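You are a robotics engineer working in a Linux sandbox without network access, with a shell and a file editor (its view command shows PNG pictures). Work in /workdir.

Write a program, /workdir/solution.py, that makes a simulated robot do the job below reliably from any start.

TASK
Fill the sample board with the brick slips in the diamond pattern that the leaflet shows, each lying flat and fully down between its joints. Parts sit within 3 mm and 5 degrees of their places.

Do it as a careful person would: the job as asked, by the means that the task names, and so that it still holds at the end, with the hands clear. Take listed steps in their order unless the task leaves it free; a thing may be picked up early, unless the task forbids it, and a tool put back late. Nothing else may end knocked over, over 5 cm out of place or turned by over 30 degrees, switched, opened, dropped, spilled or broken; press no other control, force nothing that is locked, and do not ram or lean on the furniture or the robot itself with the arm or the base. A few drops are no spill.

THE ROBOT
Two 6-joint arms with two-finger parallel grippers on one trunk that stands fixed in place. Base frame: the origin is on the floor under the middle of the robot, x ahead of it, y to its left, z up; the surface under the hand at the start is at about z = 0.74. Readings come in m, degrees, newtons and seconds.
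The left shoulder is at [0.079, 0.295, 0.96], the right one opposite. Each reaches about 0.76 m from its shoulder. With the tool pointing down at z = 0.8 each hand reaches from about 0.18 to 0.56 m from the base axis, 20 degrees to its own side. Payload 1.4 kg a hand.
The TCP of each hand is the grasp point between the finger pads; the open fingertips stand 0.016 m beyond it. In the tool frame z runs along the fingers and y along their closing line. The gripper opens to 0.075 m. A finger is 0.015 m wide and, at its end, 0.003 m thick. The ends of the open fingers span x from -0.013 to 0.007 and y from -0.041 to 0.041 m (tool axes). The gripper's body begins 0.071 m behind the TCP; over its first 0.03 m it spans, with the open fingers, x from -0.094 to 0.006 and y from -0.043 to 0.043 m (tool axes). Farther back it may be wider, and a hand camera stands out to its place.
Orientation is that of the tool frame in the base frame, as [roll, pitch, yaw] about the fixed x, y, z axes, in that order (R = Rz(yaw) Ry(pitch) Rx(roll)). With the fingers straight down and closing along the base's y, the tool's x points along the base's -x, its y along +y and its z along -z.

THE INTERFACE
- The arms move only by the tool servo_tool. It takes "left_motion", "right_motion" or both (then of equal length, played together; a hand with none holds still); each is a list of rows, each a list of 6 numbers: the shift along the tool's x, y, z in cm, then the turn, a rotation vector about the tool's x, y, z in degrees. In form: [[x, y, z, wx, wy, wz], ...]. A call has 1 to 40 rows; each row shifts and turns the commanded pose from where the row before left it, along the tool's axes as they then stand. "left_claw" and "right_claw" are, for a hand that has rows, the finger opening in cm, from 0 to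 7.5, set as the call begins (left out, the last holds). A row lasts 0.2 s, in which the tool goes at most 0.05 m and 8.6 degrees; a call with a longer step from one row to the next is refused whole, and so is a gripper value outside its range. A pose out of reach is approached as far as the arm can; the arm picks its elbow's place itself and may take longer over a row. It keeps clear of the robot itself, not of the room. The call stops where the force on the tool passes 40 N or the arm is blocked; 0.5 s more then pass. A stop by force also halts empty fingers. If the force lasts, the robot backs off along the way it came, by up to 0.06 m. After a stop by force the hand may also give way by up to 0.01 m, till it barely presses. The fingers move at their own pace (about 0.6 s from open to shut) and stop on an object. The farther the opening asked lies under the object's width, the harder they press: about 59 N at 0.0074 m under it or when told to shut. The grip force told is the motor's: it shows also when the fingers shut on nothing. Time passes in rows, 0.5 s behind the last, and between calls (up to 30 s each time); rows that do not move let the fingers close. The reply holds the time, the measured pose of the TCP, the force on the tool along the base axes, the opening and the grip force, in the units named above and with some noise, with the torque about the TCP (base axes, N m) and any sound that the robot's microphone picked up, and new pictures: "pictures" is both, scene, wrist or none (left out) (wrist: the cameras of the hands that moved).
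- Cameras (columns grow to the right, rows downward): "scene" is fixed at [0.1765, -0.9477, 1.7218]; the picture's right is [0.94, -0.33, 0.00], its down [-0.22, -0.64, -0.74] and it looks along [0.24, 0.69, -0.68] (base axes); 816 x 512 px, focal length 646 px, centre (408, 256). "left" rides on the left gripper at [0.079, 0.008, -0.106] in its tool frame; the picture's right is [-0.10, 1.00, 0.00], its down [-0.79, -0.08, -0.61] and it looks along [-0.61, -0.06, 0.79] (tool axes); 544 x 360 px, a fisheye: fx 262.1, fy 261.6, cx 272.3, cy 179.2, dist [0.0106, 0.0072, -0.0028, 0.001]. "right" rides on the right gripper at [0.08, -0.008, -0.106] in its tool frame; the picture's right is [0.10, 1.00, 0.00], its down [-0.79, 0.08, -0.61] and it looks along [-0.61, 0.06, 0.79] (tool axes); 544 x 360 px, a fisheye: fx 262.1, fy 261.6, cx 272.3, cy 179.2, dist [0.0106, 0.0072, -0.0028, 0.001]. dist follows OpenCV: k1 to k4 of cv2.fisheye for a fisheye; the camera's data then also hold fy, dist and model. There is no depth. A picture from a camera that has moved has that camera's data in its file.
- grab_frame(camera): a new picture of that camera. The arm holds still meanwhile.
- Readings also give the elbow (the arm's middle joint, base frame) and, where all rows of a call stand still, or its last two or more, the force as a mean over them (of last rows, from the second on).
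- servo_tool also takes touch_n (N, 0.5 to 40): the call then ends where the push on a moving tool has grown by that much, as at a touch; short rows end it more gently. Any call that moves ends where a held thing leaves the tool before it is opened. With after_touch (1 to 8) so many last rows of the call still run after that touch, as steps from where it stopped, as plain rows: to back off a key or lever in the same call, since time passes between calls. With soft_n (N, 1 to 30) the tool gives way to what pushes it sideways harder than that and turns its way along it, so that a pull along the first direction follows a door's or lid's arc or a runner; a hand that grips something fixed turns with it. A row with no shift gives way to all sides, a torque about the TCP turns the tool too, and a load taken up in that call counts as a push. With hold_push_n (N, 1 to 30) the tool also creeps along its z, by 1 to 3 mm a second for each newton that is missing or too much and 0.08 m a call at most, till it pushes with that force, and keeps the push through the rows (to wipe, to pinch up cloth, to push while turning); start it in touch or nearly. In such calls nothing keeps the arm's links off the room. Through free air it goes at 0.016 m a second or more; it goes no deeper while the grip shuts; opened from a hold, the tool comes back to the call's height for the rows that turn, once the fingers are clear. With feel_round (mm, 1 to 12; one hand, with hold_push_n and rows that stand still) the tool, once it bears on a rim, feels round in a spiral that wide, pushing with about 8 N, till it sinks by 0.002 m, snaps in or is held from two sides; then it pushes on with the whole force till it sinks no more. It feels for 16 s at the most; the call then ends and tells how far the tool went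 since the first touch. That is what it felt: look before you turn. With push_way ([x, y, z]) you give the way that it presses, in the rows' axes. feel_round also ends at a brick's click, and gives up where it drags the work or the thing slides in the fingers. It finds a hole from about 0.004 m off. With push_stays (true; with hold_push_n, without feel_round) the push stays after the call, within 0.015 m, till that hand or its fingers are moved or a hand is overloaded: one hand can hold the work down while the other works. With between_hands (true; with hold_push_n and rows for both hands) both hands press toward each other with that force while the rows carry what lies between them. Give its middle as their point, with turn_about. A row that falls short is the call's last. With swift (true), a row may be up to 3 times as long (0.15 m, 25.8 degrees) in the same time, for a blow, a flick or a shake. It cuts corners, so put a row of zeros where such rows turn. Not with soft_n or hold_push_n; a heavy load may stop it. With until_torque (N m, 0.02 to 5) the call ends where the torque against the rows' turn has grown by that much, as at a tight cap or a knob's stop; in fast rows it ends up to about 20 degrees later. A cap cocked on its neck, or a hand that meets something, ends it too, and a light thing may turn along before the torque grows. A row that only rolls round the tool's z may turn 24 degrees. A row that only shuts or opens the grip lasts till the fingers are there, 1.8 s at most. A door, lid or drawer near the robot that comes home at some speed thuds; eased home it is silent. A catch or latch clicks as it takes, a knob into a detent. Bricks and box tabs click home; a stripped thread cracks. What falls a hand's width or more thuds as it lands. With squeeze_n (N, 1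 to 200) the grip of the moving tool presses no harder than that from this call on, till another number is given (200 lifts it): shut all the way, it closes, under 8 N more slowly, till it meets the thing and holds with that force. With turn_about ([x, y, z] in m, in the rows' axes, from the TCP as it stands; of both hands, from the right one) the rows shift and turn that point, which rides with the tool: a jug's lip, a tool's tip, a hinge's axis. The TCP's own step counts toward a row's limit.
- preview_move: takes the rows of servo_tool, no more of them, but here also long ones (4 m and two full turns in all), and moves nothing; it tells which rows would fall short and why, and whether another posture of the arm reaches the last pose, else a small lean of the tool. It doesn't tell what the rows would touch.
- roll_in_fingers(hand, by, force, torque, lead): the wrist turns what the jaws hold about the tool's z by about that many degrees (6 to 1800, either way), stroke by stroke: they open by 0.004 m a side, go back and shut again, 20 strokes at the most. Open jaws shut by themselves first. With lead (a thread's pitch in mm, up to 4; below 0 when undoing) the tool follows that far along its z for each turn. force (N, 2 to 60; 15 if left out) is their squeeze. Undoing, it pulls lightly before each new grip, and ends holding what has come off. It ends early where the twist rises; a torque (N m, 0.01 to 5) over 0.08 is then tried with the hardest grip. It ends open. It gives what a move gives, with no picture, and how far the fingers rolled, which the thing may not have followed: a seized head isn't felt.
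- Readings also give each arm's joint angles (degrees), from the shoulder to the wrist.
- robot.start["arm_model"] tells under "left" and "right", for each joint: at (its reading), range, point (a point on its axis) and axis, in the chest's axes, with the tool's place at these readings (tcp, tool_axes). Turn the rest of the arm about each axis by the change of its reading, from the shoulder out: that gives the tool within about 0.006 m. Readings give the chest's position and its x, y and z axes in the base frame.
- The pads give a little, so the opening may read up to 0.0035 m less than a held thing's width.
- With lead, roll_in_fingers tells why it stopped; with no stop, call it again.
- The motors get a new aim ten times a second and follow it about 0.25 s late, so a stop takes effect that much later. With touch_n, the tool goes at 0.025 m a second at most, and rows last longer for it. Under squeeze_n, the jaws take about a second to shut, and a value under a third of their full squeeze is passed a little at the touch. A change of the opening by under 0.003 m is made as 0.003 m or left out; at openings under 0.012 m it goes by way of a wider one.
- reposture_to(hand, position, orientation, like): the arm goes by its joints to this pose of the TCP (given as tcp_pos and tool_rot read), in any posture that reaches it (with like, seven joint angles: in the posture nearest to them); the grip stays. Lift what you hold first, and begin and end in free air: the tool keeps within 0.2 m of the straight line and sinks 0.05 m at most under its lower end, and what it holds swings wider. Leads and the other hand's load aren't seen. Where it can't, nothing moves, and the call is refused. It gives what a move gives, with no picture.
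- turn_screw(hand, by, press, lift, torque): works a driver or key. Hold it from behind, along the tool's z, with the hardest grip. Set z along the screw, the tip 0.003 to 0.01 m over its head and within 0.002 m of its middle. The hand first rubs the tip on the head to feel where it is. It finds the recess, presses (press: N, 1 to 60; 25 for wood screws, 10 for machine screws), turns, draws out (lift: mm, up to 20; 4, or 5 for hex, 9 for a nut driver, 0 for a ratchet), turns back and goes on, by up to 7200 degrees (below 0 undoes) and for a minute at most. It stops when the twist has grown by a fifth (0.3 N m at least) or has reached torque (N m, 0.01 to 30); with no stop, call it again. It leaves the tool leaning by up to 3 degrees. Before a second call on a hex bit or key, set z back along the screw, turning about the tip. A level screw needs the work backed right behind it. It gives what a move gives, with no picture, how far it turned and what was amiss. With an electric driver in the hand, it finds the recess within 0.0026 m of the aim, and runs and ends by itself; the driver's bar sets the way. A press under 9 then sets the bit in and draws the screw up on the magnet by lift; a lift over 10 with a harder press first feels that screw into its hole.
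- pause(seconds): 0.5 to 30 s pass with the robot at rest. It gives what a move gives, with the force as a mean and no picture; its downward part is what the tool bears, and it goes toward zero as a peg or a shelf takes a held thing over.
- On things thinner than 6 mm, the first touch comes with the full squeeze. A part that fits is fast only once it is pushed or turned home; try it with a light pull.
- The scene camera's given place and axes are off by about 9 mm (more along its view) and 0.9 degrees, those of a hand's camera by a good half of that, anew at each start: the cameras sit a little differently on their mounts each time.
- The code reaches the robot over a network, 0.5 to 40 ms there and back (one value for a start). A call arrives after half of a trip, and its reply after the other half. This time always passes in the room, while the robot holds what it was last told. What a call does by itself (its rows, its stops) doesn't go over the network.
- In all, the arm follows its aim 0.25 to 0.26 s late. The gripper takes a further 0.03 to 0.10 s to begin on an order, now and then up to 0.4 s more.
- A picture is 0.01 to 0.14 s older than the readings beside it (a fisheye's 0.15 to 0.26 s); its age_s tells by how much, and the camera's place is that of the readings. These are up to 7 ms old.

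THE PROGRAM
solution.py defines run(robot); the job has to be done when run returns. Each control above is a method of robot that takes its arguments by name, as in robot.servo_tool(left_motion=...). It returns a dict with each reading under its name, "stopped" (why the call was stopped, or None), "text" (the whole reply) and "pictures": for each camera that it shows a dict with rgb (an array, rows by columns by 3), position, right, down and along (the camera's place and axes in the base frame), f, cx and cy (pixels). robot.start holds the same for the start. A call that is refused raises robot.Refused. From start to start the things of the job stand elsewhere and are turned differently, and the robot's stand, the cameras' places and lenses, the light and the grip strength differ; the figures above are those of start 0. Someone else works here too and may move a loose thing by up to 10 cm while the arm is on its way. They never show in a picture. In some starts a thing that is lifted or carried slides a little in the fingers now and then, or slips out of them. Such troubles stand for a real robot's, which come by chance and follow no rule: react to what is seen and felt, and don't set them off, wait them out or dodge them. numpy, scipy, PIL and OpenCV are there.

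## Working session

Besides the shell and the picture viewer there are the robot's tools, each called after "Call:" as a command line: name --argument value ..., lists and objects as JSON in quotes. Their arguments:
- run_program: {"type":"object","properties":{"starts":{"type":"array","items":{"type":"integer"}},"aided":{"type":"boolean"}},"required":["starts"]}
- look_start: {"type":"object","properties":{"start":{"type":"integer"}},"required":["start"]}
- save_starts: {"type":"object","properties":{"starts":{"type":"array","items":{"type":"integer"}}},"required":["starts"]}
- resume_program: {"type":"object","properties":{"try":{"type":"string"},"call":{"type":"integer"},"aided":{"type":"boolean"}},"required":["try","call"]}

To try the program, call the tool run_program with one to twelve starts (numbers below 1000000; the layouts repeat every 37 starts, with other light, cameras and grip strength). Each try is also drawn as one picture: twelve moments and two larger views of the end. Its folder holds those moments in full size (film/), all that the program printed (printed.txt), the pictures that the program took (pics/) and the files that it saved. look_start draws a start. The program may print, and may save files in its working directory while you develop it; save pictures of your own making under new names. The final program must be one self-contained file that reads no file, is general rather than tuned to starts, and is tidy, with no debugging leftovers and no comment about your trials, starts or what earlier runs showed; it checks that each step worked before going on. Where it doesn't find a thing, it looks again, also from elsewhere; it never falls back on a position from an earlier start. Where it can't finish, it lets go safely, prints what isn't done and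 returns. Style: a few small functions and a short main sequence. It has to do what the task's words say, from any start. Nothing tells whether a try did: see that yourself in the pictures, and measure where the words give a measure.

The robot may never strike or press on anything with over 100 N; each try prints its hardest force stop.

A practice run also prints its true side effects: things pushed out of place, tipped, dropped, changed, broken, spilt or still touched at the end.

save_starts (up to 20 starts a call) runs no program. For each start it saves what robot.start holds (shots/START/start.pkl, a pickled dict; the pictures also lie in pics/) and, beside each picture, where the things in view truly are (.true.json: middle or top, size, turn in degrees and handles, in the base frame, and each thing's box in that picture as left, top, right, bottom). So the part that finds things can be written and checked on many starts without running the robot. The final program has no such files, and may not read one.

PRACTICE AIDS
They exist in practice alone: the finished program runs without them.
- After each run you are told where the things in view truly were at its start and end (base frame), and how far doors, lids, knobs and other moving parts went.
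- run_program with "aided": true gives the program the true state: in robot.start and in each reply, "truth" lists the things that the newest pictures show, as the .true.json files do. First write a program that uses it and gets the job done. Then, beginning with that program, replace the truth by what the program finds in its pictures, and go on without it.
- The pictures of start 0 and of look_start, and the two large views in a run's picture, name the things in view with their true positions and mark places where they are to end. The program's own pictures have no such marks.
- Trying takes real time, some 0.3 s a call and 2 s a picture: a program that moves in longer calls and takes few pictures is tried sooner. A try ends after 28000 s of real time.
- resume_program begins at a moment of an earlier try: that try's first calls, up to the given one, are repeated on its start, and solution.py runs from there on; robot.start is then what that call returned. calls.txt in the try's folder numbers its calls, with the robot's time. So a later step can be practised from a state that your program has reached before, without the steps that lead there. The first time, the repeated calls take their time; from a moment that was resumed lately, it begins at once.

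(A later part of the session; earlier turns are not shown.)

```bash
cd /workdir && sed -n 960,1470p solution.py
```

```text
    """Of hand poses, each with a cost, the one for which that cost and the arm's strain are least."""
    best = NO_MOVE
    for cost, hand in sorted(options, key=lambda option: option[0]):
        if cost < best[0]:
            best = cheapest([best, (cost + arm.strain(hand, opening), hand)])
    return best


def span(held):
    """The width of a held slip between the fingers."""
    return 2 * np.abs(np.rint(held.pose[1, :3])) @ SIZE[held.kind]


def near_easel(hand, opening):
    points = apply(hand, hand_points(opening))
    return touches(points[points[:, 2] > 0.025], [EASEL_BOX])


def grips(kind):
    """The ways in which a slip may lie in the hand, each with a cost, the best first."""
    options = []
    for lean, depth, yaw in itertools.product((0, -12, 12, -24, 24, -33, 33), (0.013, 0.008), (0, 90)):
        if yaw == 0 or kind == "half":
            hand = downward(EZ * (SIZE[kind][2] - depth + 0.005 * abs(np.sin(lean * DEG))), yaw, lean)
            options.append(((lean / 28) ** 2 + 1.5 * (depth < 0.01) + 0.2 * (yaw > 0), Slip(kind, invert(hand))))
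    return sorted(options, key=lambda option: option[0])


def best_pick(arm, slip, held, obstacles):
    """The cost, pose and opening of the hand that takes a slip into this grip."""
    for extra, room in ((0, 0.016), (1, 0.007)):
        opening, options = span(held) + room, []
        for turn, tilt in itertools.product((np.eye(4), ABOUT_TURN), (0, -8, 8)):
            tilted = frame(EZ * TIP, EX * tilt * DEG) @ frame(-EZ * TIP)
            hand = slip.pose @ turn @ invert(held.pose) @ tilted
            if not touches(apply(hand, hand_points(opening)), obstacles) and not near_easel(hand, opening):
                options.append((extra + abs(tilt) / 8 - 0.5 * hovers(arm, hand), hand))
        if options:
            return least_strain(arm, options, opening) + (opening,)
    return np.inf, None, None


def best_setting(arm, held, target):
    """The cost and pose of the hand that sets a held slip down: flat or, for reach, with one edge first."""
    options = []
    for turn, side, tilt in itertools.product((np.eye(4), ABOUT_TURN), (-1, 1), (0, 6, 12, 20, 28)):
        across = side * np.rint(held.pose[1, :3]) * (1, 1, 0)
        low_edge = SIZE[held.kind] * (across - EZ)
        tipped = frame(low_edge, np.cross(EZ, across) * tilt * DEG) @ frame(-low_edge)
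        hand = target @ turn @ tipped @ invert(held.pose)
        if apply(hand, BODY_POINTS)[:, 2].min() > 0.025:
            options.append((tilt / 8, hand))
    return least_strain(arm, options, span(held) + 0.007)


def obstacles_for(slip, slips):
    others = [other for other in slips if other is not slip]
    return slip_boxes(others, 0.0015) + [BOARD_BOX, TABLE_BOX]


def best_carry(arm, choices, target, slips):
    """The cheapest way for an arm to carry one of the slips, each with a cost, to a target."""
    best = NO_MOVE
    for grip_cost, held in grips(choices[0][1].kind):
        if grip_cost + cheapest(choices)[0] >= best[0]:
            break
        grip_cost += best_setting(arm, held, target)[0]
        for cost, slip in choices:
            if grip_cost + cost < best[0]:
                pick_cost, hand, opening = best_pick(arm, slip, held, obstacles_for(slip, slips))
                best = cheapest([best, (grip_cost + cost + pick_cost, Carry(arm, slip, hand, opening, held, target))])
    return best


def fingertip_holds(arm, slip):
    """The best few poses in which an arm can set the shut fingertips on a slip's face, each with a cost."""
    out = (apply(arm.board(), slip.pose[:3, 3]) - arm.points[0]) @ arm.board()[:3, :3]
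    yaw, options = np.degrees(np.arctan2(-out[1], -out[0])), []
    for spot in ((0, 0), (0.5, 0), (-0.5, 0), (0, 0.4), (0, -0.4)):
        place = apply(slip.pose, SIZE[slip.kind] * (*spot, 1))
        for lean, swing, roll in itertools.product((0, -15, 15, -25, 25, -35, 35, -40), (0, -35, 35),
                                                   (0, -45, 45, -90, 90)):
            rolled = frame(EX * 0.005 * np.sign(lean) * (roll == 0), EZ * roll * DEG)
            hand = downward(place, yaw + swing, lean) @ rolled
            if apply(hand, BODY_POINTS)[:, 2].min() > 0.012:
                cost = (lean / 28) ** 2 + (swing / 60) ** 2 + abs(roll) / 180 + any(spot) + near_easel(hand, 0)
                options.append((cost + arm.strain(hand, 0, *SLIDING), hand, place))
        if sum(option[0] < 1 for option in options) >= 3:
            break
    return [option for option in sorted(options, key=lambda option: option[0])[:8] if option[0] < np.inf]


def best_slide(arm, slip, way, holds):
    """The cost and move by which an arm slides a slip along a way, pressing well behind its leading edge."""
    options, ahead = [], unit(way) @ slip.pose[:3, :3]
    for (cost, hand, place), back in itertools.product(holds, (0.008, 0.004, 0)):
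        room = (SIZE[slip.kind] - np.sign(ahead) * apply(invert(slip.pose), place)) / (np.abs(ahead) + 1e-9)
        start = shifted(hand, -back * unit(way))
        if arm.strain(start, 0, *SLIDING) < np.inf:
            options.append((cost + (max(0, 0.033 - room[:2].min() - back) / 0.008) ** 2, shifted(start, way)))
    cost, hand = least_strain(arm, options, 0)
    return NO_MOVE if cost == np.inf else (cost, Slide(arm, slip, shifted(hand, -way), way, False))


def best_push(arm, slip, ahead, height, end):
    """The cost and move by which the shut fingertips, at a height, push a slip ahead till they are at `end`."""
    rear, options = (slip_corners(slip) @ ahead).min() - 0.004, []
    for yaw, lean, tilt in itertools.product(range(0, 360, 45), (0, -15, 15, -30, 30), (0, -12, 12, -24, 24, 36)):
        hand = frame(slip.pose[:3, 3], EY * tilt * DEG) @ downward(np.zeros(3), yaw, lean)
        points = apply(hand, hand_points(0))
        tips = points[points[:, 2] < points[:, 2].min() + 0.009]
        hand = shifted(hand, ahead * (rear - (tips @ ahead).max()) + EZ * (height - tips[:, 2].min()))
        if apply(hand, BODY_POINTS)[:, 2].min() > 0.025 and not near_easel(hand, 0):
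            options.append(((lean / 28) ** 2 + (tilt / 20) ** 2 + 0.5 * (yaw % 90 > 0), hand))
    cost, hand = least_strain(arm, options, 0)
    return NO_MOVE if cost == np.inf else (cost, Slide(arm, slip, hand, ahead * (end - rear), True))


def best_nudge(arm, slip, pocket):
    """The push that takes a slip off the joint it rests on; once it is down, the fingertips pass over it."""
    off = pocket.middle - slip.pose[:3, 3] + 0.06 * slip.pose[:3, 2]
    axis = np.abs(off[:2]).argmax()
    ahead = np.sign(off[axis]) * np.eye(3)[axis]
    return best_push(arm, slip, ahead, 0.0135, pocket.middle @ ahead - pocket.cell[axis] + 0.014)


def best_topple(arm, slip, slips):
    """The push that lays a steep slip flat: if possible downhill, and away from the board and other slips."""
    middle, height, options = slip.pose[:3, 3], max(0.014, slip_corners(slip)[:, 2].max() - 0.012), []
    for side in (-1, 1):
        ahead = unit(side * slip.pose[:3, 2] * (1, 1, 0))
        fallen = Slip(slip.kind, shifted(slip.pose, 0.04 * ahead))
        cost, move = best_push(arm, slip, ahead, height, middle @ ahead + 0.025)
        cost += 4 * on_board(fallen) + 2 * touches(face_points(fallen, 0), obstacles_for(slip, slips))
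        options.append((cost - 3 * side * slip.pose[2, 2], move))
    return cheapest(options)


def best_fetch(arm, slip, slips):
    """The cheapest slide over the table that brings a slip to where the arm can take it."""
    best, held, obstacles = NO_MOVE, grips(slip.kind)[0][1], obstacles_for(slip, slips)
    holds = fingertip_holds(arm, slip)
    for length, angle in itertools.product((0.05, 0.08, 0.11, 0.15), np.radians(np.arange(0, 360, 22.5))):
        way, cost = length * np.array([np.cos(angle), np.sin(angle), 0]), 10 * length + cheapest(holds)[0]
        stages = [Slip(slip.kind, shifted(slip.pose, share * way)) for share in (0.4, 0.7, 1, 1.15)]
        cost += sum(touches(face_points(stage, -0.003) - EZ * 0.01, obstacles) for stage in stages)
        if cost < best[0] and not on_board(stages[-1]) and abs(stages[-1].pose[1, 3]) < 0.52:
            early, late = (best_pick(arm, stage, held, obstacles)[0] for stage in stages[1:3])
            cost += late + min(1, early)
            if cost < best[0]:
                slide_cost, slide = best_slide(arm, slip, way, holds)
                best = cheapest([best, (cost + slide_cost - cheapest(holds)[0], slide)])
    return best


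def best_remedy(arms, slip, pocket, slips):
    """The move for a slip that stands steeply, or that lies nearly in its pocket."""
    way = (pocket.middle - slip.pose[:3, 3]) * (1, 1, 0)
    if steep(slip):
        return cheapest([best_topple(arm, slip, slips) for arm in arms])
    if np.linalg.norm(way) > NUDGE or abs(slip.pose[1, 0]) < np.cos(6 * DEG) or pocket.nudges >= 3:
        return NO_MOVE
    push = cheapest([best_nudge(arm, slip, pocket) for arm in arms])
    return push if push[1] else cheapest([best_slide(arm, slip, way, fingertip_holds(arm, slip)) for arm in arms])


def best_delivery(arms, choices, pocket, slips):
    """The cheapest move that puts one of the slips into the pocket, or within better reach for that."""
    best = cheapest([best_carry(arm, choices, pocket.seat, slips) for arm in arms])
    off_label = [choice for choice in choices if np.linalg.norm(choice[1].pose[:2, 3]) > 0.02]
    for (extra, target), arm in itertools.product(((2.5, pocket.seat), (4, LABEL)), arms):
        if extra >= best[0] or not off_label:
            break
        if target is LABEL:
            cost, move = best_carry(arm, off_label, LABEL, slips)
            best = cheapest([best, (extra + cost, move)])
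        reach = min(cost + best_setting(arm, held, target)[0] for cost, held in grips(pocket.kind)[:10])
        for _, slip in off_label:
            if extra + reach < best[0] and arm.sign * slip.pose[1, 3] > 0:
                cost, move = best_fetch(arm, slip, slips)
                best = cheapest([best, (extra + reach + cost + 2 * (target is LABEL), move)])
    return best


def best_gaze(arm, point, distance):
    """The hand's pose from which the camera looks down on a point, past the shut fingers."""
    sight, options = unit(np.array([-0.3, 0, 1])), []
    for yaw, slant in itertools.product((90, -90, 135, -135, 180), (0, 15, 30, -20)):
        hand = frame(turn=-EY * slant * DEG) @ downward(np.zeros(3), yaw)
        hand = shifted(hand, point - apply(hand, arm.mount[:3, 3] + distance * sight))
        if not near_easel(hand, 0):
            options.append((abs(slant) / 40 + 0.1 * (yaw != 90 * arm.sign), hand))
    return least_strain(arm, options, 0)[1]


# ---------------------------------------------------------------- the job

PARK, PARK_YAW = (0.24, 0.55, 0.95), 150
STROKE = 0.065                              # a slip is slid no farther than this before it is looked at again


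class Job:
    """What is known of the board and the slips, and the skills that change it."""

    def __init__(self, robot):
        self.arms = [Arm(robot, side) for side in ("left", "right")]
        self.pockets = sorted(leaflet_pockets(), key=lambda pocket: (pocket.course, abs(pocket.middle[1])))
        # The loose slips, those in the last picture, and those that don't show from where the hand starts for them.
        self.loose, self.fresh, self.hidden = [], [], []
        self.working = None

    def slips(self):
        return self.loose + seated(self.pockets)

    def unfilled(self):
        return [pocket for pocket in self.pockets if not pocket.filled]

    def arms_by_turn(self):
        return sorted(self.arms, key=lambda arm: arm is not self.working)

    def headroom(self):
        """The height at which things pass safely over all slips."""
        return max([0.01] + [slip_corners(slip)[:, 2].max() for slip in self.loose]) + 0.018

    def use(self, arm):
        """Take the other arm out of this one's way."""
        other, self.working = self.working, arm
        if other not in (None, arm):
            park = invert(other.board()) @ downward(np.multiply(PARK, (1, other.sign, 1)), other.sign * PARK_YAW)
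            other.travel([park], self.headroom() + 0.02)
            self.fresh = []

    def visit(self, arm, hand, opening=0.075):
        """Bring an empty hand to a pose."""
        self.use(arm)
        if arm.hand()[2, 3] < 0.03:
            arm.rise()
        return arm.travel([hand], self.headroom() + 0.01, claw=opening)

    def track(self, arm, view):
        """Correct the arm's errors by the board in its picture, if that is seen well; gives the camera's pose."""
        for more_doubt, least_support, least_found in ((0, 0.62, 50), (doubt_of(10, 2), 0.72, 100)):
            fit = fit_board(view, invert(arm.camera()), arm.board_doubt() + more_doubt, self.pockets, self.loose)
            if support(fit) > least_support and fit.found.sum() > least_found:
                arm.learn(fit)
                break
            if len(fit.found) < 100:
                break
        return arm.camera()

    def find_board(self, arm):
        """Find the board, and learn the arm's errors by seeing it from several sides."""
        for place in ((-0.02, 0.04, 0.16), (0.06, 0.0, 0.19), (-0.08, 0.1, 0.19)):
            self.visit(arm, downward(np.multiply(place, (1, arm.sign, 1)), arm.sign * 90))
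            fingers_seen, view = arm.fit_fingers(), arm.view()
            fits = [fit_board(view, guess, doubt_of(6, 2.5), self.pockets, [])
                    for guess in board_guesses(view, arm.camera(), self.pockets)]
            fit = max(fits, key=lambda fit: fit.found.sum())
            if fingers_seen and support(fit) > 0.75 and fit.found.sum() > 150:
                arm.learn(fit)
                arm.balance = white_balance(view, arm.camera(), self.pockets)
                break
        else:
            return False
        for place, yaw in (((-0.04, 0.03, 0.1), 180), ((0, 0.16, 0.1), 100)):
            self.visit(arm, downward(np.multiply(place, (1, arm.sign, 1)), arm.sign * yaw))
            self.track(arm, arm.view())
        return True

    def survey(self):
        """With each arm, find the board and then the slips on its side; tells whether both found the board."""
        for arm in self.arms:
            arm.reposture([PARK[0], arm.sign * PARK[1], PARK[2]], [180, 0, arm.sign * PARK_YAW])
        for arm in self.arms[::-1]:
            if not self.find_board(arm):
                return False
            for x in (-0.1, 0.02, 0.14):
                self.gaze(arm, (x, arm.sign * 0.39, TABLE), 0.33, strays=False)
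        return True

    def scan(self, arm, strays=False):
        """Bring the list of loose slips up to date by a new picture."""
        view = arm.view()
        camera, colours = self.track(arm, view), colour_maps(view)
        for pocket in self.unfilled():
            home, placed = Slip(pocket.kind, pocket.seat), seated(self.pockets)
            if colour_share(view, colours, camera, home) > 0.6 and lies_home(view, camera, pocket, placed):
                pocket.filled = True
                self.loose = [slip for slip in self.loose if not overlap(slip, home)]
        self.fresh = find_slips(view, camera, seated(self.pockets), self.loose, strays or any(map(raised, self.loose)))
        self.loose = self.fresh + [slip for slip in self.loose if not any(overlap(slip, new) for new in self.fresh)
                                   and colour_share(view, colours, camera, slip) > -0.2]

    def gaze(self, arm, point, distance=0.25, strays=True):
        """Look for slips round a point, if the arm can get a view of it."""
        hand = best_gaze(arm, np.array(point), distance)
        if hand is not None:
            self.visit(arm, hand, 0)
            self.scan(arm, strays)

    def search(self):
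        """Look over the whole of the table that the arms reach."""
        for arm in self.arms_by_turn():
            for x, y in itertools.product((-0.1, 0.05, 0.2), (0.08, 0.26, 0.44)):
                self.gaze(arm, (x, arm.sign * y, TABLE))

    def choose(self, pocket):
        """The next move toward filling a pocket, or None; strays and far slips are taken first."""
        arms, slips = self.arms_by_turn(), self.slips()
        choices = [(-2 * slip.pose[0, 3] - 3 * raised(slip) - 0.3 * self.just_seen(slip), slip)
                   for slip in self.loose if slip.kind == pocket.kind]
        cost, move = cheapest([best_remedy(arms, slip, pocket, slips) for _, slip in choices])
        if choices and cost == np.inf:
            cost, move = best_delivery(arms, choices, pocket, slips)
        return move if cost < np.inf else None

    def just_seen(self, slip):
        return any(slip is new for new in self.fresh)

    def sighted(self, move):
        """Whether the move's slip has just been seen by its arm and, if possible, from where the move begins."""
        hidden = any(overlap(move.slip, slip) for slip in self.hidden)
        return (move.arm is self.working and self.just_seen(move.slip)
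                and (isinstance(move, Slide) or hidden or hovers(move.arm, move.hand)))

    def sight(self, move):
        """Look at the move's slip from where the move begins or, if it does not show there, from aside."""
        if isinstance(move, Carry):
            if not self.visit(move.arm, shifted(move.hand, EZ * HOVER), move.opening):
                move.arm.failed.append(move.hand)
            self.scan(move.arm)
            if any(overlap(move.slip, slip) for slip in self.fresh):
                return
            self.hidden.append(move.slip)
        self.take_off_list(move.slip)
        self.gaze(move.arm, move.slip.pose[:3, 3], 0.22)

    def take_off_list(self, slip):
        self.loose, self.fresh = [other for other in self.loose if other is not slip], []

    def regard(self, arm, held):
        """How the slip lies in the hand by a new picture, or None if it is gone; also tracks the board."""
        view = arm.view()
        if abs(arm.opening - span(held)) > 0.004:
            return None
        guess, turn = Slip(held.kind, arm.hand() @ held.pose), np.kron(np.eye(2), held.pose[:3, :3])
        fit, slid = (fit_slip(view, arm.camera(), guess, turn.T @ doubt_of(*spread) @ turn)[1]
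                     for spread in (((3, 1, 1.5), (3, 2, 1)), ((10, 1, 5), (3, 12, 1))))
        if support(slid) > support(fit) + 0.1:
            fit = slid
        view.cover([apply(fit.pose, corners(SIZE[held.kind]))])
        self.track(arm, view)
        return Slip(held.kind, arm.mount @ fit.pose) if support(fit) > 0.6 else held

    def approach(self, move, height, opening):
        """Bring the hand to a height over the move's pose; tells whether it has come near."""
        if not hovers(move.arm, move.hand) or abs(move.arm.opening - opening) > 0.02:
            self.visit(move.arm, shifted(move.hand, EZ * HOVER), opening)
        near = hovers(move.arm, move.hand)
        if near:
            move.arm.go(shifted(move.hand, EZ * height), claw=opening, step=0.02)
        return near

    def pick(self, move):
        """Take the slip and lift it; gives how it lies in the hand, or None."""
        arm = move.arm
        if self.approach(move, 0.03, move.opening) and arm.reach_down(move.hand):
            arm.claw(0)
            if abs(arm.opening - span(move.held)) < 0.004:
                self.take_off_list(move.slip)
                arm.rise()
                return self.regard(arm, move.held)
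            arm.claw(move.opening)
        arm.failed.append(move.hand)
        return None

    def bring(self, arm, held, hand):
        """Carry the held slip to above this pose of the hand, coming in from the side rather than over laid slips."""
        load, start = slip_corners(held), arm.hand()[:3, 3]
        way = [shifted(hand, EZ * (self.headroom() - apply(hand, load)[:, 2].min()))]
        if start[0] > hand[0, 3] and abs(start[1]) > 0.22:
            way.insert(0, shifted(way[0], EY * (np.sign(start[1]) * 0.24 - hand[1, 3])))
        return arm.travel(way, self.headroom(), [load])

    def lower(self, arm, held, hand):
        """Lower the slip till the fingertips reach the joints, a tilted one low edge first; tells if it sank."""
        rest = shifted(hand, EZ * max(0, -apply(hand, hand_points(span(held)))[:, 2].min()))
        low_side = unit((hand @ held.pose)[:3, 2] * (1, 1, 0))
        arm.go(shifted(rest, 0.004 * (low_side - EZ)), step=0.004, free=False)
        load = slip_corners(held)
        return (apply(arm.hand(), load) - apply(rest, load))[:, 2].max() < 0.0055

    def set_down(self, arm, held, target):
        """Bring the held slip onto its target, again if it catches on a joint; tells whether it may be let go."""
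        for attempt in range(3):
            _, hand = best_setting(arm, held, target)
            if hand is None or not self.bring(arm, held, hand):
                return False
            goal = hand @ held.pose
            for heights, within in (([0.026, 0.021, 0.018], 0.003), ([0.015, 0.013], 0.0009)):
                held = self.regard(arm, held)
                if held is None:
                    return False
                hand = goal @ invert(held.pose)
                arm.close_in(hand, heights, within)
            if arm.miss(shifted(hand, EZ * 0.013)) < 0.005 and (self.lower(arm, held, hand) or attempt == 2):
                return True
        return False

    def carry(self, move, pocket):
        arm = move.arm
        held = self.pick(move)
        done = held is not None and self.set_down(arm, held, move.target)
        if not done and arm.opening > 0.01 and held is not None:
            arm.travel([shifted(move.hand, EZ * HOVER)], self.headroom() + 0.02)
            arm.go(shifted(move.hand, EZ * 0.004), free=False)
        arm.claw(span(move.held) + 0.007)
        arm.rise()
        if done and move.target is pocket.seat:
            pocket.filled = True
            pocket.filled = pocket in self.confirm(arm, [pocket])

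    def slide(self, move, pocket):
        """Push a slip with the shut fingertips, or press on it and drag it."""
        arm, steps = move.arm, ([0.012, 0.002], 0.0015) if move.push else ([0.012], 0.002)
        if self.approach(move, 0.02, 0) and arm.close_in(move.hand, *steps):
            if move.push:
                arm.go(move.hand, shifted(move.hand, move.way), step=0.003, free=False)
            else:
                arm.drag(move.hand, min(np.linalg.norm(move.way) + 0.008, STROKE) * unit(move.way))
        arm.rise()
        arm.failed.append(move.hand)
        pocket.nudges += on_board(move.slip)

    def confirm(self, arm, pockets):
        """Those of the pockets that a new picture shows to be rightly filled."""
        view = arm.view()
        camera = self.track(arm, view)
        return [pocket for pocket in pockets if lies_home(view, camera, pocket, seated(self.pockets))]

    def count(self, kind):
        return sum(slip.kind == kind for slip in self.slips())

    def make(self, move, pocket):
        """Make a move; unless it filled the pocket, look back along its way till the slip is found again."""
        count = self.count(pocket.kind)
        (self.carry if isinstance(move, Carry) else self.slide)(move, pocket)
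        self.take_off_list(move.slip)
        start, end = move.slip.pose[:2, 3], move.arm.hand()[:2, 3]
        for share, distance in ((1, 0.24), (0.65, 0.27), (0.3, 0.25), (0, 0.3)):
            if self.count(pocket.kind) < count:
                self.gaze(move.arm, (*(start + share * (end - start)), 0), distance)

    def fill(self, pocket):
        """Make moves till the pocket is filled, searching once if none can be made."""
        searched = False
        for _ in range(20):
            move = None if pocket.filled else self.choose(pocket)
            if move is None and (searched or pocket.filled):
                return
            if move is None:
                searched = True
                self.search()
            elif not self.sighted(move):
                self.sight(move)
            else:
                self.make(move, pocket)

    def inspect(self):
        """Look at all filled pockets again; those that pass in no view count as unfilled."""
        doubted = [pocket for pocket in self.pockets if pocket.filled]
        for arm in self.arms_by_turn():
            for pocket in [pocket for pocket in doubted if arm.sign * pocket.middle[1] > -0.06]:
                hand = best_gaze(arm, pocket.middle, 0.22) if pocket in doubted else None
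                if hand is not None:
                    self.visit(arm, hand, 0)
                    passed = self.confirm(arm, doubted)
                    doubted = [other for other in doubted if other not in passed]
        for pocket in doubted:
            pocket.filled = False
        for pocket in doubted:
            self.gaze(self.arms[int(pocket.middle[1] < 0)], pocket.middle)


def run(robot):
    job = Job(robot)
    if not job.survey():
        print("Not done: the sample board was not found.")
        return
    for _ in range(3):
        for pocket in job.unfilled():
            job.fill(pocket)
        job.inspect()
        if not job.unfilled():
            break
    job.use(None)
    for pocket in job.unfilled():
        print(f"Not done: no {pocket.kind} slip lies at y = {pocket.middle[1]:.3f} m in course {pocket.course + 1}.")
```

Call:
run_program --starts '[20,21,22,23,24,25]' --aided false

```text
start 20: the program ran to its end; ended at 968 s after 452 calls; force stops 0; side effects: none; picture: runs/035_start20/film.png
truly, at the start (base frame, m): red brick slip middle [0.597, -0.212, 0.75], turned -84.0 degrees; yellow brick slip middle [0.444, 0.475, 0.75], turned -100.0 degrees; red brick slip middle [0.327, -0.391, 0.75], turned -86.0 degrees; red half slip middle [0.685, -0.338, 0.75], turned -99.0 degrees; grey brick slip middle [0.43, 0.333, 0.75], turned -89.0 degrees; grey brick slip middle [0.439, -0.206, 0.75], turned -83.0 degrees; red half slip middle [0.622, 0.468, 0.75], turned -102.0 degrees; grey brick slip middle [0.425, -0.369, 0.75], turned -62.0 degrees; grey brick slip middle [0.522, -0.234, 0.75], turned -90.0 degrees; red half slip middle [0.582, -0.362, 0.75], turned 169.0 degrees; grey brick slip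 middle [0.618, 0.308, 0.75], turned 85.0 degrees; grey brick slip middle [0.338, -0.208, 0.75], turned -86.0 degrees; red half slip middle [0.54, 0.463, 0.75], turned -107.0 degrees; red brick slip middle [0.518, 0.327, 0.75], turned -81.0 degrees; yellow brick slip middle [0.347, 0.319, 0.75], turned -95.0 degrees; red brick slip middle [0.36, 0.46, 0.75], turned -92.0 degrees
truly, at the end (base frame, m): red brick slip middle [0.356, 0.16, 0.762], turned -90.0 degrees; yellow brick slip middle [0.595, 0.05, 0.762], turned -90.0 degrees; red brick slip middle [0.596, -0.059, 0.762], turned -90.0 degrees; red half slip middle [0.415, 0.188, 0.762], turned -90.0 degrees; grey brick slip middle [0.535, 0.105, 0.762], turned 90.0 degrees; grey brick slip middle [0.474, -0.06, 0.762], turned 90.0 degrees; red half slip middle [0.415, -0.088, 0.762], turned 90.0 degrees; grey brick slip middle [0.414, -0.005, 0.762], turned 90.0 degrees; grey brick slip middle [0.536, -0.004, 0.762], turned 90.0 degrees; red half slip middle [0.535, -0.088, 0.762], turned -90.0 degrees; grey brick slip middle [0.475, 0.159, 0.762], turned 90.0 degrees; grey brick slip middle [0.415, 0.105, 0.762], turned -90.0 degrees; red half slip middle [0.534, 0.187, 0.762], turned 90.0 degrees; red brick slip middle [0.595, 0.16, 0.762], turned 90.0 degrees; yellow brick slip middle [0.355, 0.049, 0.762], turned -90.0 degrees; red brick slip middle [0.355, -0.06, 0.762], turned 90.0 degrees

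start 21: the program ran to its end; ended at 1317 s after 546 calls; force stops 1, the hardest at 40 N; side effects: none; picture: runs/035_start21/film.png
truly, at the start (base frame, m): red brick slip middle [0.592, -0.297, 0.75], turned -90.0 degrees; yellow brick slip middle [0.448, 0.365, 0.75], turned -83.0 degrees; red brick slip middle [0.328, -0.44, 0.75], turned -91.0 degrees; red half slip middle [0.726, -0.406, 0.75], turned -58.0 degrees; grey brick slip middle [0.435, 0.205, 0.75], turned -94.0 degrees; grey brick slip middle [0.434, -0.331, 0.75], turned -86.0 degrees; red half slip middle [0.524, 0.393, 0.75], turned -78.0 degrees; grey brick slip middle [0.397, -0.452, 0.75], turned 94.0 degrees; grey brick slip middle [0.518, -0.317, 0.75], turned -87.0 degrees; red half slip middle [0.631, -0.447, 0.75], turned -71.0 degrees; grey brick slip middle [0.697, 0.204, 0.75], turned -88.0 degrees; grey brick slip middle [0.321, -0.314, 0.75], turned -81.0 degrees; red half slip middle [0.521, 0.32, 0.75], turned -92.0 degrees; red brick slip middle [0.551, 0.225, 0.75], turned -71.0 degrees; yellow brick slip middle [0.343, 0.216, 0.75], turned -88.0 degrees; red brick slip middle [0.36, 0.342, 0.75], turned -84.0 degrees
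truly, at the end (base frame, m): red brick slip middle [0.595, -0.16, 0.762], turned -90.0 degrees; yellow brick slip middle [0.355, -0.05, 0.762], turned -90.0 degrees; red brick slip middle [0.356, -0.16, 0.762], turned -90.0 degrees; red half slip middle [0.415, 0.088, 0.762], turned 90.0 degrees; grey brick slip middle [0.475, 0.06, 0.762], turned -90.0 degrees; grey brick slip middle [0.535, 0.005, 0.762], turned -91.0 degrees; red half slip middle [0.535, 0.088, 0.762], turned 90.0 degrees; grey brick slip middle [0.475, -0.16, 0.762], turned 90.0 degrees; grey brick slip middle [0.536, -0.104, 0.762], turned -90.0 degrees; red half slip middle [0.535, -0.187, 0.762], turned -90.0 degrees; grey brick slip middle [0.416, 0.005, 0.762], turned -90.0 degrees; grey brick slip middle [0.416, -0.105, 0.762], turned 90.0 degrees; red half slip middle [0.416, -0.187, 0.762], turned 90.0 degrees; red brick slip middle [0.595, 0.06, 0.762], turned -90.0 degrees; yellow brick slip middle [0.595, -0.049, 0.762], turned -90.0 degrees; red brick slip middle [0.355, 0.06, 0.762], turned -90.0 degrees

start 22: the program ran to its end; ended at 968 s after 480 calls; force stops 0; side effects: none; picture: runs/035_start22/film.png
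truly, at the start (base frame, m): red brick slip middle [0.554, -0.254, 0.75], turned -84.0 degrees; yellow brick slip middle [0.388, 0.448, 0.75], turned -96.0 degrees; red brick slip middle [0.272, -0.416, 0.75], turned -86.0 degrees; red half slip middle [0.57, -0.395, 0.75], turned -96.0 degrees; grey brick slip middle [0.385, 0.303, 0.75], turned -106.0 degrees; grey brick slip middle [0.395, -0.253, 0.75], turned -81.0 degrees; red half slip middle [0.656, 0.359, 0.75], turned -71.0 degrees; grey brick slip middle [0.386, -0.42, 0.75], turned -70.0 degrees; grey brick slip middle [0.474, -0.263, 0.75], turned -95.0 degrees; red half slip middle [0.489, -0.369, 0.75], turned -84.0 degrees; grey brick slip middle [0.679, 0.229, 0.75], turned -153.0 degrees; grey brick slip middle [0.286, -0.292, 0.75], turned -107.0 degrees; red half slip middle [0.465, 0.416, 0.75], turned -89.0 degrees; red brick slip middle [0.525, 0.278, 0.75], turned -113.0 degrees; yellow brick slip middle [0.295, 0.275, 0.75], turned -92.0 degrees; red brick slip middle [0.299, 0.443, 0.75], turned -85.0 degrees
truly, at the end (base frame, m): red brick slip middle [0.546, -0.109, 0.762], turned -90.0 degrees; yellow brick slip middle [0.546, 0.0, 0.762], turned 90.0 degrees; red brick slip middle [0.305, -0.109, 0.762], turned 90.0 degrees; red half slip middle [0.486, -0.138, 0.762], turned 90.0 degrees; grey brick slip middle [0.486, 0.055, 0.762], turned -90.0 degrees; grey brick slip middle [0.425, -0.109, 0.762], turned 90.0 degrees; red half slip middle [0.366, 0.138, 0.762], turned -90.0 degrees; grey brick slip middle [0.424, 0.11, 0.762], turned 90.0 degrees; grey brick slip middle [0.486, -0.055, 0.762], turned 90.0 degrees; red half slip middle [0.365, -0.138, 0.762], turned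 89.0 degrees; grey brick slip middle [0.366, 0.055, 0.762], turned 90.0 degrees; grey brick slip middle [0.365, -0.054, 0.762], turned 89.0 degrees; red half slip middle [0.486, 0.138, 0.762], turned -90.0 degrees; red brick slip middle [0.546, 0.11, 0.762], turned -90.0 degrees; yellow brick slip middle [0.305, 0.0, 0.762], turned -90.0 degrees; red brick slip middle [0.305, 0.11, 0.762], turned 90.0 degrees

start 23: the program ran to its end; ended at 1659 s after 682 calls; force stops 0; side effects: none; picture: runs/035_start23/film.png
truly, at the start (base frame, m): red brick slip middle [0.571, -0.157, 0.75], turned -111.0 degrees; yellow brick slip middle [0.284, 0.448, 0.75], turned -93.0 degrees; red brick slip middle [0.204, -0.372, 0.75], turned -69.0 degrees; red half slip middle [0.514, -0.308, 0.75], turned -94.0 degrees; grey brick slip middle [0.281, 0.307, 0.75], turned -103.0 degrees; grey brick slip middle [0.276, -0.227, 0.75], turned -96.0 degrees; red half slip middle [0.388, 0.49, 0.75], turned -83.0 degrees; grey brick slip middle [0.287, -0.355, 0.75], turned -88.0 degrees; grey brick slip middle [0.42, -0.233, 0.75], turned -94.0 degrees; red half slip middle [0.36, -0.333, 0.75], turned -73.0 degrees; grey brick slip middle [0.557, 0.185, 0.75], turned -93.0 degrees; grey brick slip middle [0.187, -0.226, 0.75], turned -86.0 degrees; red half slip middle [0.48, 0.37, 0.75], turned -109.0 degrees; red brick slip middle [0.395, 0.332, 0.75], turned -81.0 degrees; yellow brick slip middle [0.178, 0.316, 0.75], turned -92.0 degrees; red brick slip middle [0.166, 0.483, 0.75], turned -105.0 degrees
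truly, at the end (base frame, m): red brick slip middle [0.205, -0.06, 0.762], turned -90.0 degrees; yellow brick slip middle [0.444, 0.05, 0.762], turned 90.0 degrees; red brick slip middle [0.445, 0.16, 0.762], turned 90.0 degrees; red half slip middle [0.385, -0.088, 0.762], turned 90.0 degrees; grey brick slip middle [0.385, 0.105, 0.762], turned -90.0 degrees; grey brick slip middle [0.324, 0.16, 0.762], turned -90.0 degrees; red half slip middle [0.265, -0.088, 0.762], turned -90.0 degrees; grey brick slip middle [0.325, -0.059, 0.762], turned 91.0 degrees; grey brick slip middle [0.385, -0.004, 0.762], turned 91.0 degrees; red half slip middle [0.265, 0.187, 0.762], turned 90.0 degrees; grey brick slip middle [0.264, 0.105, 0.762], turned 90.0 degrees; grey brick slip middle [0.265, -0.005, 0.762], turned 90.0 degrees; red half slip middle [0.384, 0.188, 0.762], turned 90.0 degrees; red brick slip middle [0.446, -0.059, 0.762], turned -90.0 degrees; yellow brick slip middle [0.205, 0.05, 0.762], turned -90.0 degrees; red brick slip middle [0.166, 0.483, 0.75], turned -105.0 degrees
Not done: no red slip lies at y = 0.110 m in course 5.

start 24: the program ran to its end; ended at 1136 s after 542 calls; force stops 0; side effects: none; picture: runs/035_start24/film.png
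truly, at the start (base frame, m): red brick slip middle [0.486, -0.267, 0.75], turned -102.0 degrees; yellow brick slip middle [0.298, 0.389, 0.75], turned -88.0 degrees; red brick slip middle [0.208, -0.423, 0.75], turned -76.0 degrees; red half slip middle [0.481, -0.394, 0.75], turned -57.0 degrees; grey brick slip middle [0.298, 0.257, 0.75], turned -96.0 degrees; grey brick slip middle [0.301, -0.254, 0.75], turned -92.0 degrees; red half slip middle [0.549, 0.383, 0.75], turned -86.0 degrees; grey brick slip middle [0.288, -0.398, 0.75], turned -91.0 degrees; grey brick slip middle [0.392, -0.269, 0.75], turned -104.0 degrees; red half slip middle [0.396, -0.395, 0.75], turned -178.0 degrees; grey brick slip middle [0.566, 0.262, 0.75], turned -114.0 degrees; grey brick slip middle [0.205, -0.259, 0.75], turned -106.0 degrees; red half slip middle [0.446, 0.379, 0.75], turned -78.0 degrees; red brick slip middle [0.421, 0.266, 0.75], turned -115.0 degrees; yellow brick slip middle [0.216, 0.266, 0.75], turned -97.0 degrees; red brick slip middle [0.191, 0.426, 0.75], turned -106.0 degrees
truly, at the end (base frame, m): red brick slip middle [0.445, -0.109, 0.762], turned 90.0 degrees; yellow brick slip middle [0.445, -0.001, 0.762], turned -90.0 degrees; red brick slip middle [0.206, -0.109, 0.762], turned 90.0 degrees; red half slip middle [0.385, -0.138, 0.762], turned 90.0 degrees; grey brick slip middle [0.385, 0.055, 0.762], turned -90.0 degrees; grey brick slip middle [0.325, -0.11, 0.762], turned 90.0 degrees; red half slip middle [0.385, 0.137, 0.762], turned -90.0 degrees; grey brick slip middle [0.325, 0.11, 0.762], turned 90.0 degrees; grey brick slip middle [0.385, -0.055, 0.762], turned 90.0 degrees; red half slip middle [0.265, -0.138, 0.762],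 turned -91.0 degrees; grey brick slip middle [0.265, 0.054, 0.762], turned 90.0 degrees; grey brick slip middle [0.265, -0.054, 0.762], turned -90.0 degrees; red half slip middle [0.264, 0.137, 0.762], turned -90.0 degrees; red brick slip middle [0.446, 0.11, 0.762], turned -90.0 degrees; yellow brick slip middle [0.204, 0.0, 0.762], turned -90.0 degrees; red brick slip middle [0.205, 0.11, 0.762], turned 90.0 degrees

start 25: the program ran to its end; ended at 805 s after 435 calls; force stops 0; side effects: none; picture: runs/035_start25/film.png
truly, at the start (base frame, m): red brick slip middle [0.543, -0.31, 0.75], turned -92.0 degrees; yellow brick slip middle [0.346, 0.339, 0.75], turned -84.0 degrees; red brick slip middle [0.246, -0.463, 0.75], turned -81.0 degrees; red half slip middle [0.501, -0.441, 0.75], turned 171.0 degrees; grey brick slip middle [0.343, 0.199, 0.75], turned -91.0 degrees; grey brick slip middle [0.337, -0.323, 0.75], turned -92.0 degrees; red half slip middle [0.561, 0.32, 0.75], turned -69.0 degrees; grey brick slip middle [0.343, -0.457, 0.75], turned -97.0 degrees; grey brick slip middle [0.443, -0.307, 0.75], turned -73.0 degrees; red half slip middle [0.421, -0.424, 0.75], turned -88.0 degrees; grey brick slip middle [0.504, 0.22, 0.75], turned -83.0 degrees; grey brick slip middle [0.226, -0.329, 0.75], turned -93.0 degrees; red half slip middle [0.449, 0.342, 0.75], turned -93.0 degrees; red brick slip middle [0.423, 0.202, 0.75], turned -89.0 degrees; yellow brick slip middle [0.24, 0.229, 0.75], turned -81.0 degrees; red brick slip middle [0.257, 0.377, 0.75], turned -105.0 degrees
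truly, at the end (base frame, m): red brick slip middle [0.496, -0.16, 0.762], turned -90.0 degrees; yellow brick slip middle [0.495, -0.05, 0.762], turned 90.0 degrees; red brick slip middle [0.256, -0.159, 0.762], turned 90.0 degrees; red half slip middle [0.436, -0.188, 0.762], turned 90.0 degrees; grey brick slip middle [0.376, 0.06, 0.762], turned -90.0 degrees; grey brick slip middle [0.315, -0.105, 0.762], turned 90.0 degrees; red half slip middle [0.436, 0.087, 0.762], turned 90.0 degrees; grey brick slip middle [0.376, -0.159, 0.762], turned -90.0 degrees; grey brick slip middle [0.436, -0.104, 0.762], turned 90.0 degrees; red half slip middle [0.316, -0.187, 0.762], turned -90.0 degrees; grey brick slip middle [0.435, 0.005, 0.762], turned -90.0 degrees; grey brick slip middle [0.314, 0.006, 0.762], turned -90.0 degrees; red half slip middle [0.315, 0.087, 0.762], turned 90.0 degrees; red brick slip middle [0.496, 0.06, 0.762], turned 90.0 degrees; yellow brick slip middle [0.255, -0.051, 0.762], turned -90.0 degrees; red brick slip middle [0.254, 0.06, 0.762], turned 90.0 degrees
```

View /workdir/runs/035_start23/film.png

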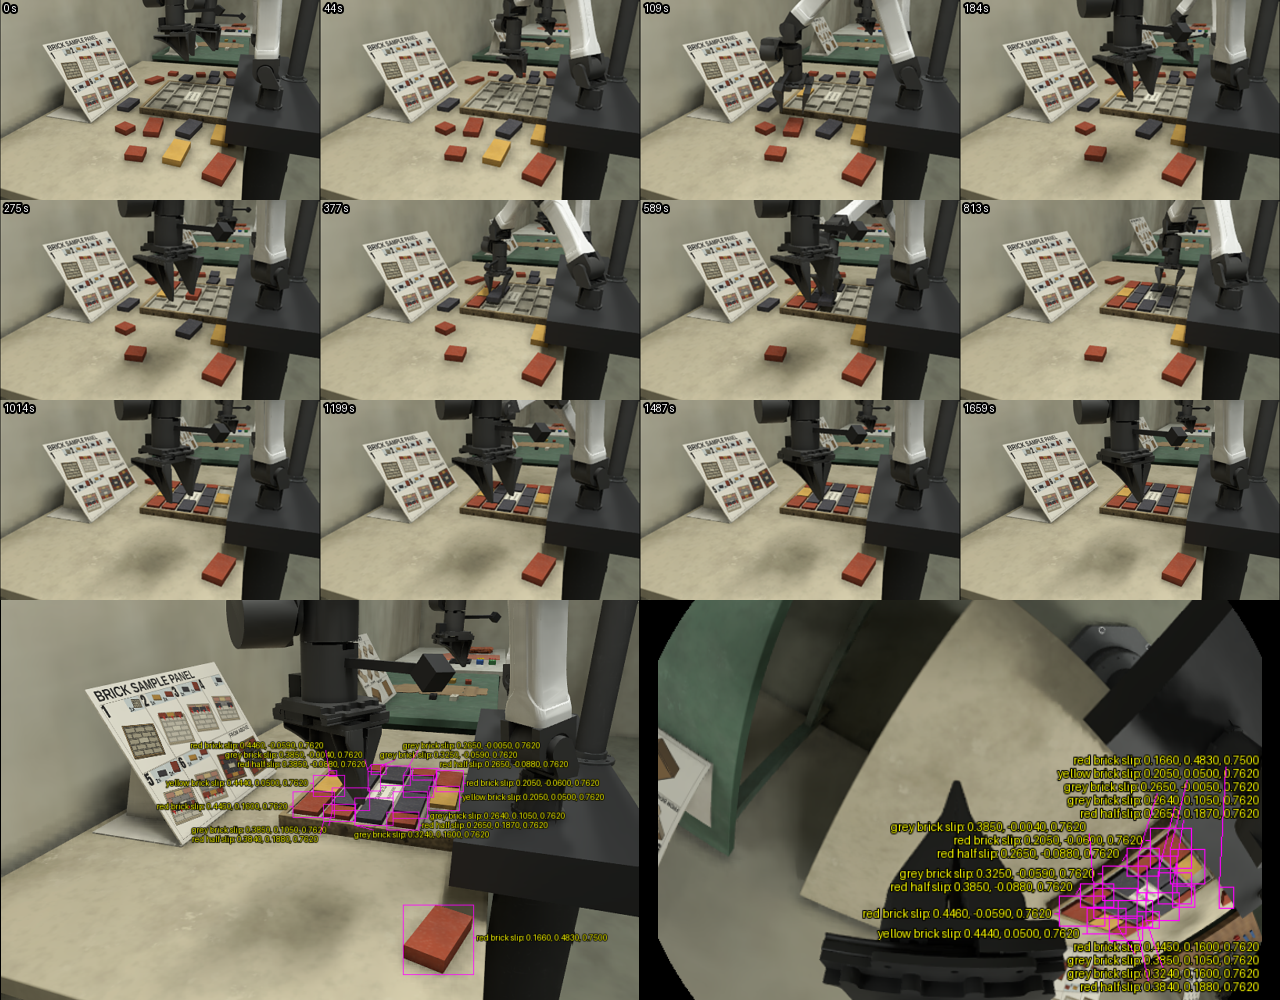

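```bash
cd /workdir && ls runs/035_start23 | head; cat runs/035_start23/printed.txt; wc -l runs/035_start23/calls.txt; tail -n 12 runs/035_start23/calls.txt | cut -c1-300; ls runs/035_start23/pics | wc -l; cat odd.sh tr.sh; cat exp/rec.py; cat mkr.py; cat mkd.sh; cat ev6.py
```

```text
calls.txt
film
film.png
pics
printed.txt
solution.py
Not done: no red slip lies at y = 0.110 m in course 5.
682 runs/035_start23/calls.txt
671 1631.8 s servo_tool
672 1631.8 s grab_frame
673 1637.9 s servo_tool
674 1637.9 s grab_frame
675 1641.1 s servo_tool
676 1641.1 s grab_frame
677 1643.6 s servo_tool
678 1643.6 s grab_frame
679 1649.1 s servo_tool
680 1653.8 s servo_tool
681 1653.8 s grab_frame
682 1658.7 s servo_tool
390
#!/bin/bash
for r in "$@"; do echo "== $r"; /workdir/tr.sh $r 0 9999 170 | awk '/STOPPED|MISSED|WIDE|OFFSET|GONE|NOPICK|NOSETTING|SEARCH|ASIDE|DOUBTED|INSPECT|remedy|Slide|DROP|DRAG|cpu|True, .[lr]|inf/ || (/DOWN/ && ($3>4 || $4>0))'; done
#!/bin/bash
grep -v "^ *[0-9]* \(  go\|board\|width\|setting\|held\)" /workdir/runs/$1/trace.txt | sed 's/array//g; s/  */ /g' | awk -v a=${2:-0} -v b=${3:-9999} '$1>=a && $1<=b' | cut -c1-${4:-150}

import pickle as _pk
np.set_printoptions(precision=1,suppress=True,linewidth=200,sign=' ')
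_T=[];_LOG=[]
def m6(T):
    t=twist(T);return np.r_[t[:3]*1e3,t[3:]/DEG]
def trace(*a):
    _T.append('%3d '%len(_LOG)+' '.join('%.3f'%x if isinstance(x,float) else str(x) for x in a))
class _Rec:
    def __init__(s,r):s._r=r;s.start=r.start;s.Refused=r.Refused;_LOG.append(('start',{},s._slim(r.start)))
    def _slim(s,r):
        r=dict(r);r['pictures']={c:{k:v for k,v in p.items() if k!='rgb'} for c,p in (r.get('pictures') or {}).items()};return r
    def __getattr__(s,n):
        def f(**k):
            try:r=getattr(s._r,n)(**k)
            except s._r.Refused as e:_LOG.append((n,k,{'refused':str(e)}));raise
            _LOG.append((n,k,s._slim(r)));return r
        return f
_run=run
def run(robot):
    import time;t0=time.process_time()
    try:_run(_Rec(robot))
    finally:
        trace('cpu',time.process_time()-t0)
        _pk.dump(_LOG,open('log.pkl','wb'));open('trace.txt','w').write('\n'.join(_T)+'\n')
_ST=[];_track=Job.track
def _tr(self,arm,view):
    pre=dict(cam0=arm.camera(),doubt=arm.board_doubt())
    ok=_track(self,arm,view);import sys;fr=sys._getframe(1)
    _ST.append(dict(pre,i=len(_LOG),side=arm.side,cam=arm.camera(),mount=arm.mount,opening=arm.opening,balance=arm.balance,filled=[p.filled for p in self.pockets],loose=[tuple(s) for s in self.loose],who=fr.f_code.co_name,board=arm.board(),errors=arm.errors,
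       held=tuple(fr.f_locals['held']) if fr.f_locals.get('held') else None,pocket=self.pockets.index(fr.f_locals['pocket']) if 'pocket' in fr.f_locals else None))
    return ok
Job.track=_tr
_run2=run
def run(robot):
    try:_run2(robot)
    finally:_pk.dump(_ST,open('st.pkl','wb'))
_go=Arm.go
def _g(self,*hands,**k):
    done=_go(self,*hands,**k)
    trace("  go", m6(invert(frame(hands[-1][:3, 3])) @ self.hand() @ invert(shifted(hands[-1], -hands[-1][:3, 3]))), self.reply[self.side + "_ft_force"])
    return done
Arm.go=_g
"mkr.py run idx exp.py : solution.py that restores the job's state as of log index idx and calls exp(job,robot)"
import sys,base64,zlib,subprocess
subprocess.run('./build.sh')
from dbg import *
p,i,e=sys.argv[1],int(sys.argv[2]),sys.argv[3]
S=states(p);L=pickle.load(open(rundir(p)+'/log.pkl','rb'));st=dict(L[0][2]);st.pop('truth',None)
arms={side:{k:[s for s in S if s['side']==side and s['i']<=i][-1][k] for k in('errors','mount','balance')} for side in('left','right')}
nxt=[s for s in S if s['i']>i][0];last=[s for s in S if s['i']<=i][-1]
blob=base64.b64encode(zlib.compress(pickle.dumps((st,arms,nxt['filled'],nxt['loose'],last['side'])))).decode()
open('solution.py','w').write(open('lib.py').read()+'''
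def run(robot):
    import pickle,base64,zlib
    st,arms,filled,loose,side=pickle.loads(zlib.decompress(base64.b64decode("%s")))
    for p in st['pictures'].values():p['rgb']=np.zeros((360,544,3),np.uint8)
    now=robot.start;robot.start=st;job=Job(robot)
    for a in job.arms:
        vars(a).update(arms[a.side]);a.lasting=a.errors.copy();a.doubt=a.doubt*.02;a.note(now);a.aim=a.joints;a.in_step=False
        if a.side==side:job.working=a
    for p,f in zip(job.pockets,filled):p.filled=f
    job.loose=[Slip(*s) for s in loose]
    exp(job,robot)
'''%blob+open(e).read()+open('exp/rec.py').read())
#!/bin/bash
cd /workdir; ./mk.sh; echo "SEED,NDROP,PDROP=$1,$2,$3" >> solution.py; cat exp/drop.py >> solution.py
"ev6.py RUN [from to] : find_slips with strays on logged scans against the truth"
from dbg import *
import sys,time
run=sys.argv[1];a,b=(int(sys.argv[2]),int(sys.argv[3])) if len(sys.argv)>3 else (0,9999)
V=len(sys.argv)>4
if V:lib.trace=lambda *a:print('     ',*['%.2f'%x if isinstance(x,float) else x for x in a]) if a[0]=='cand' and (not a[2] or 1) else None
S=states(run);B=true_board(states("028_start39") if "start39" in run else S);n=0;t0=time.time();nf=0
for s in S:
    if s['who']!='scan' or not a<=s['i']<=b:continue
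    v=view_of(s);P=pockets_of(s);F=find_slips(v,s['cam'],seated(P),[Slip(*x) for x in s["loose"]],True);n+=1
    T=[(KIND[t['name']],apply(invert(B),t['centre']),min(t['tilt'],180-t['tilt'])) for t in s['reply'].get('truth',[]) if t['name'] in KIND]
    used=set()
    for f in F:
        tilt=np.degrees(np.arccos(min(1,abs(f.pose[2,2]))));c=[(np.linalg.norm((t[1]-f.pose[:3,3])[:2]),j) for j,t in enumerate(T) if t[0]==f.kind];d,j=min(c,default=(9,-1))
        ok=d<.02 and abs(T[j][2]-tilt)<9;nf+=1
        if ok:used.add(j)
        if not ok or tilt>25:print(run[4:],s['i'],'ok ' if ok else 'BAD',f.kind,(f.pose[:3,3]*1e3).round(),round(tilt),'| true',*([(T[j][1]*1e3).round(),T[j][2]] if j>=0 else []))
    for j,t in enumerate(T):
        if t[2]>25 and j not in used and share_shown(v,s['cam'],Slip(t[0],frame(t[1])))>.8:print(run[4:],s['i'],'MISS',t[0],(t[1]*1e3).round(),t[2],'cam',(s['cam'][:3,3]*1e3).round())
print(run,n,'scans',nf,'found',round((time.time()-t0)/n,2),'s each')
```

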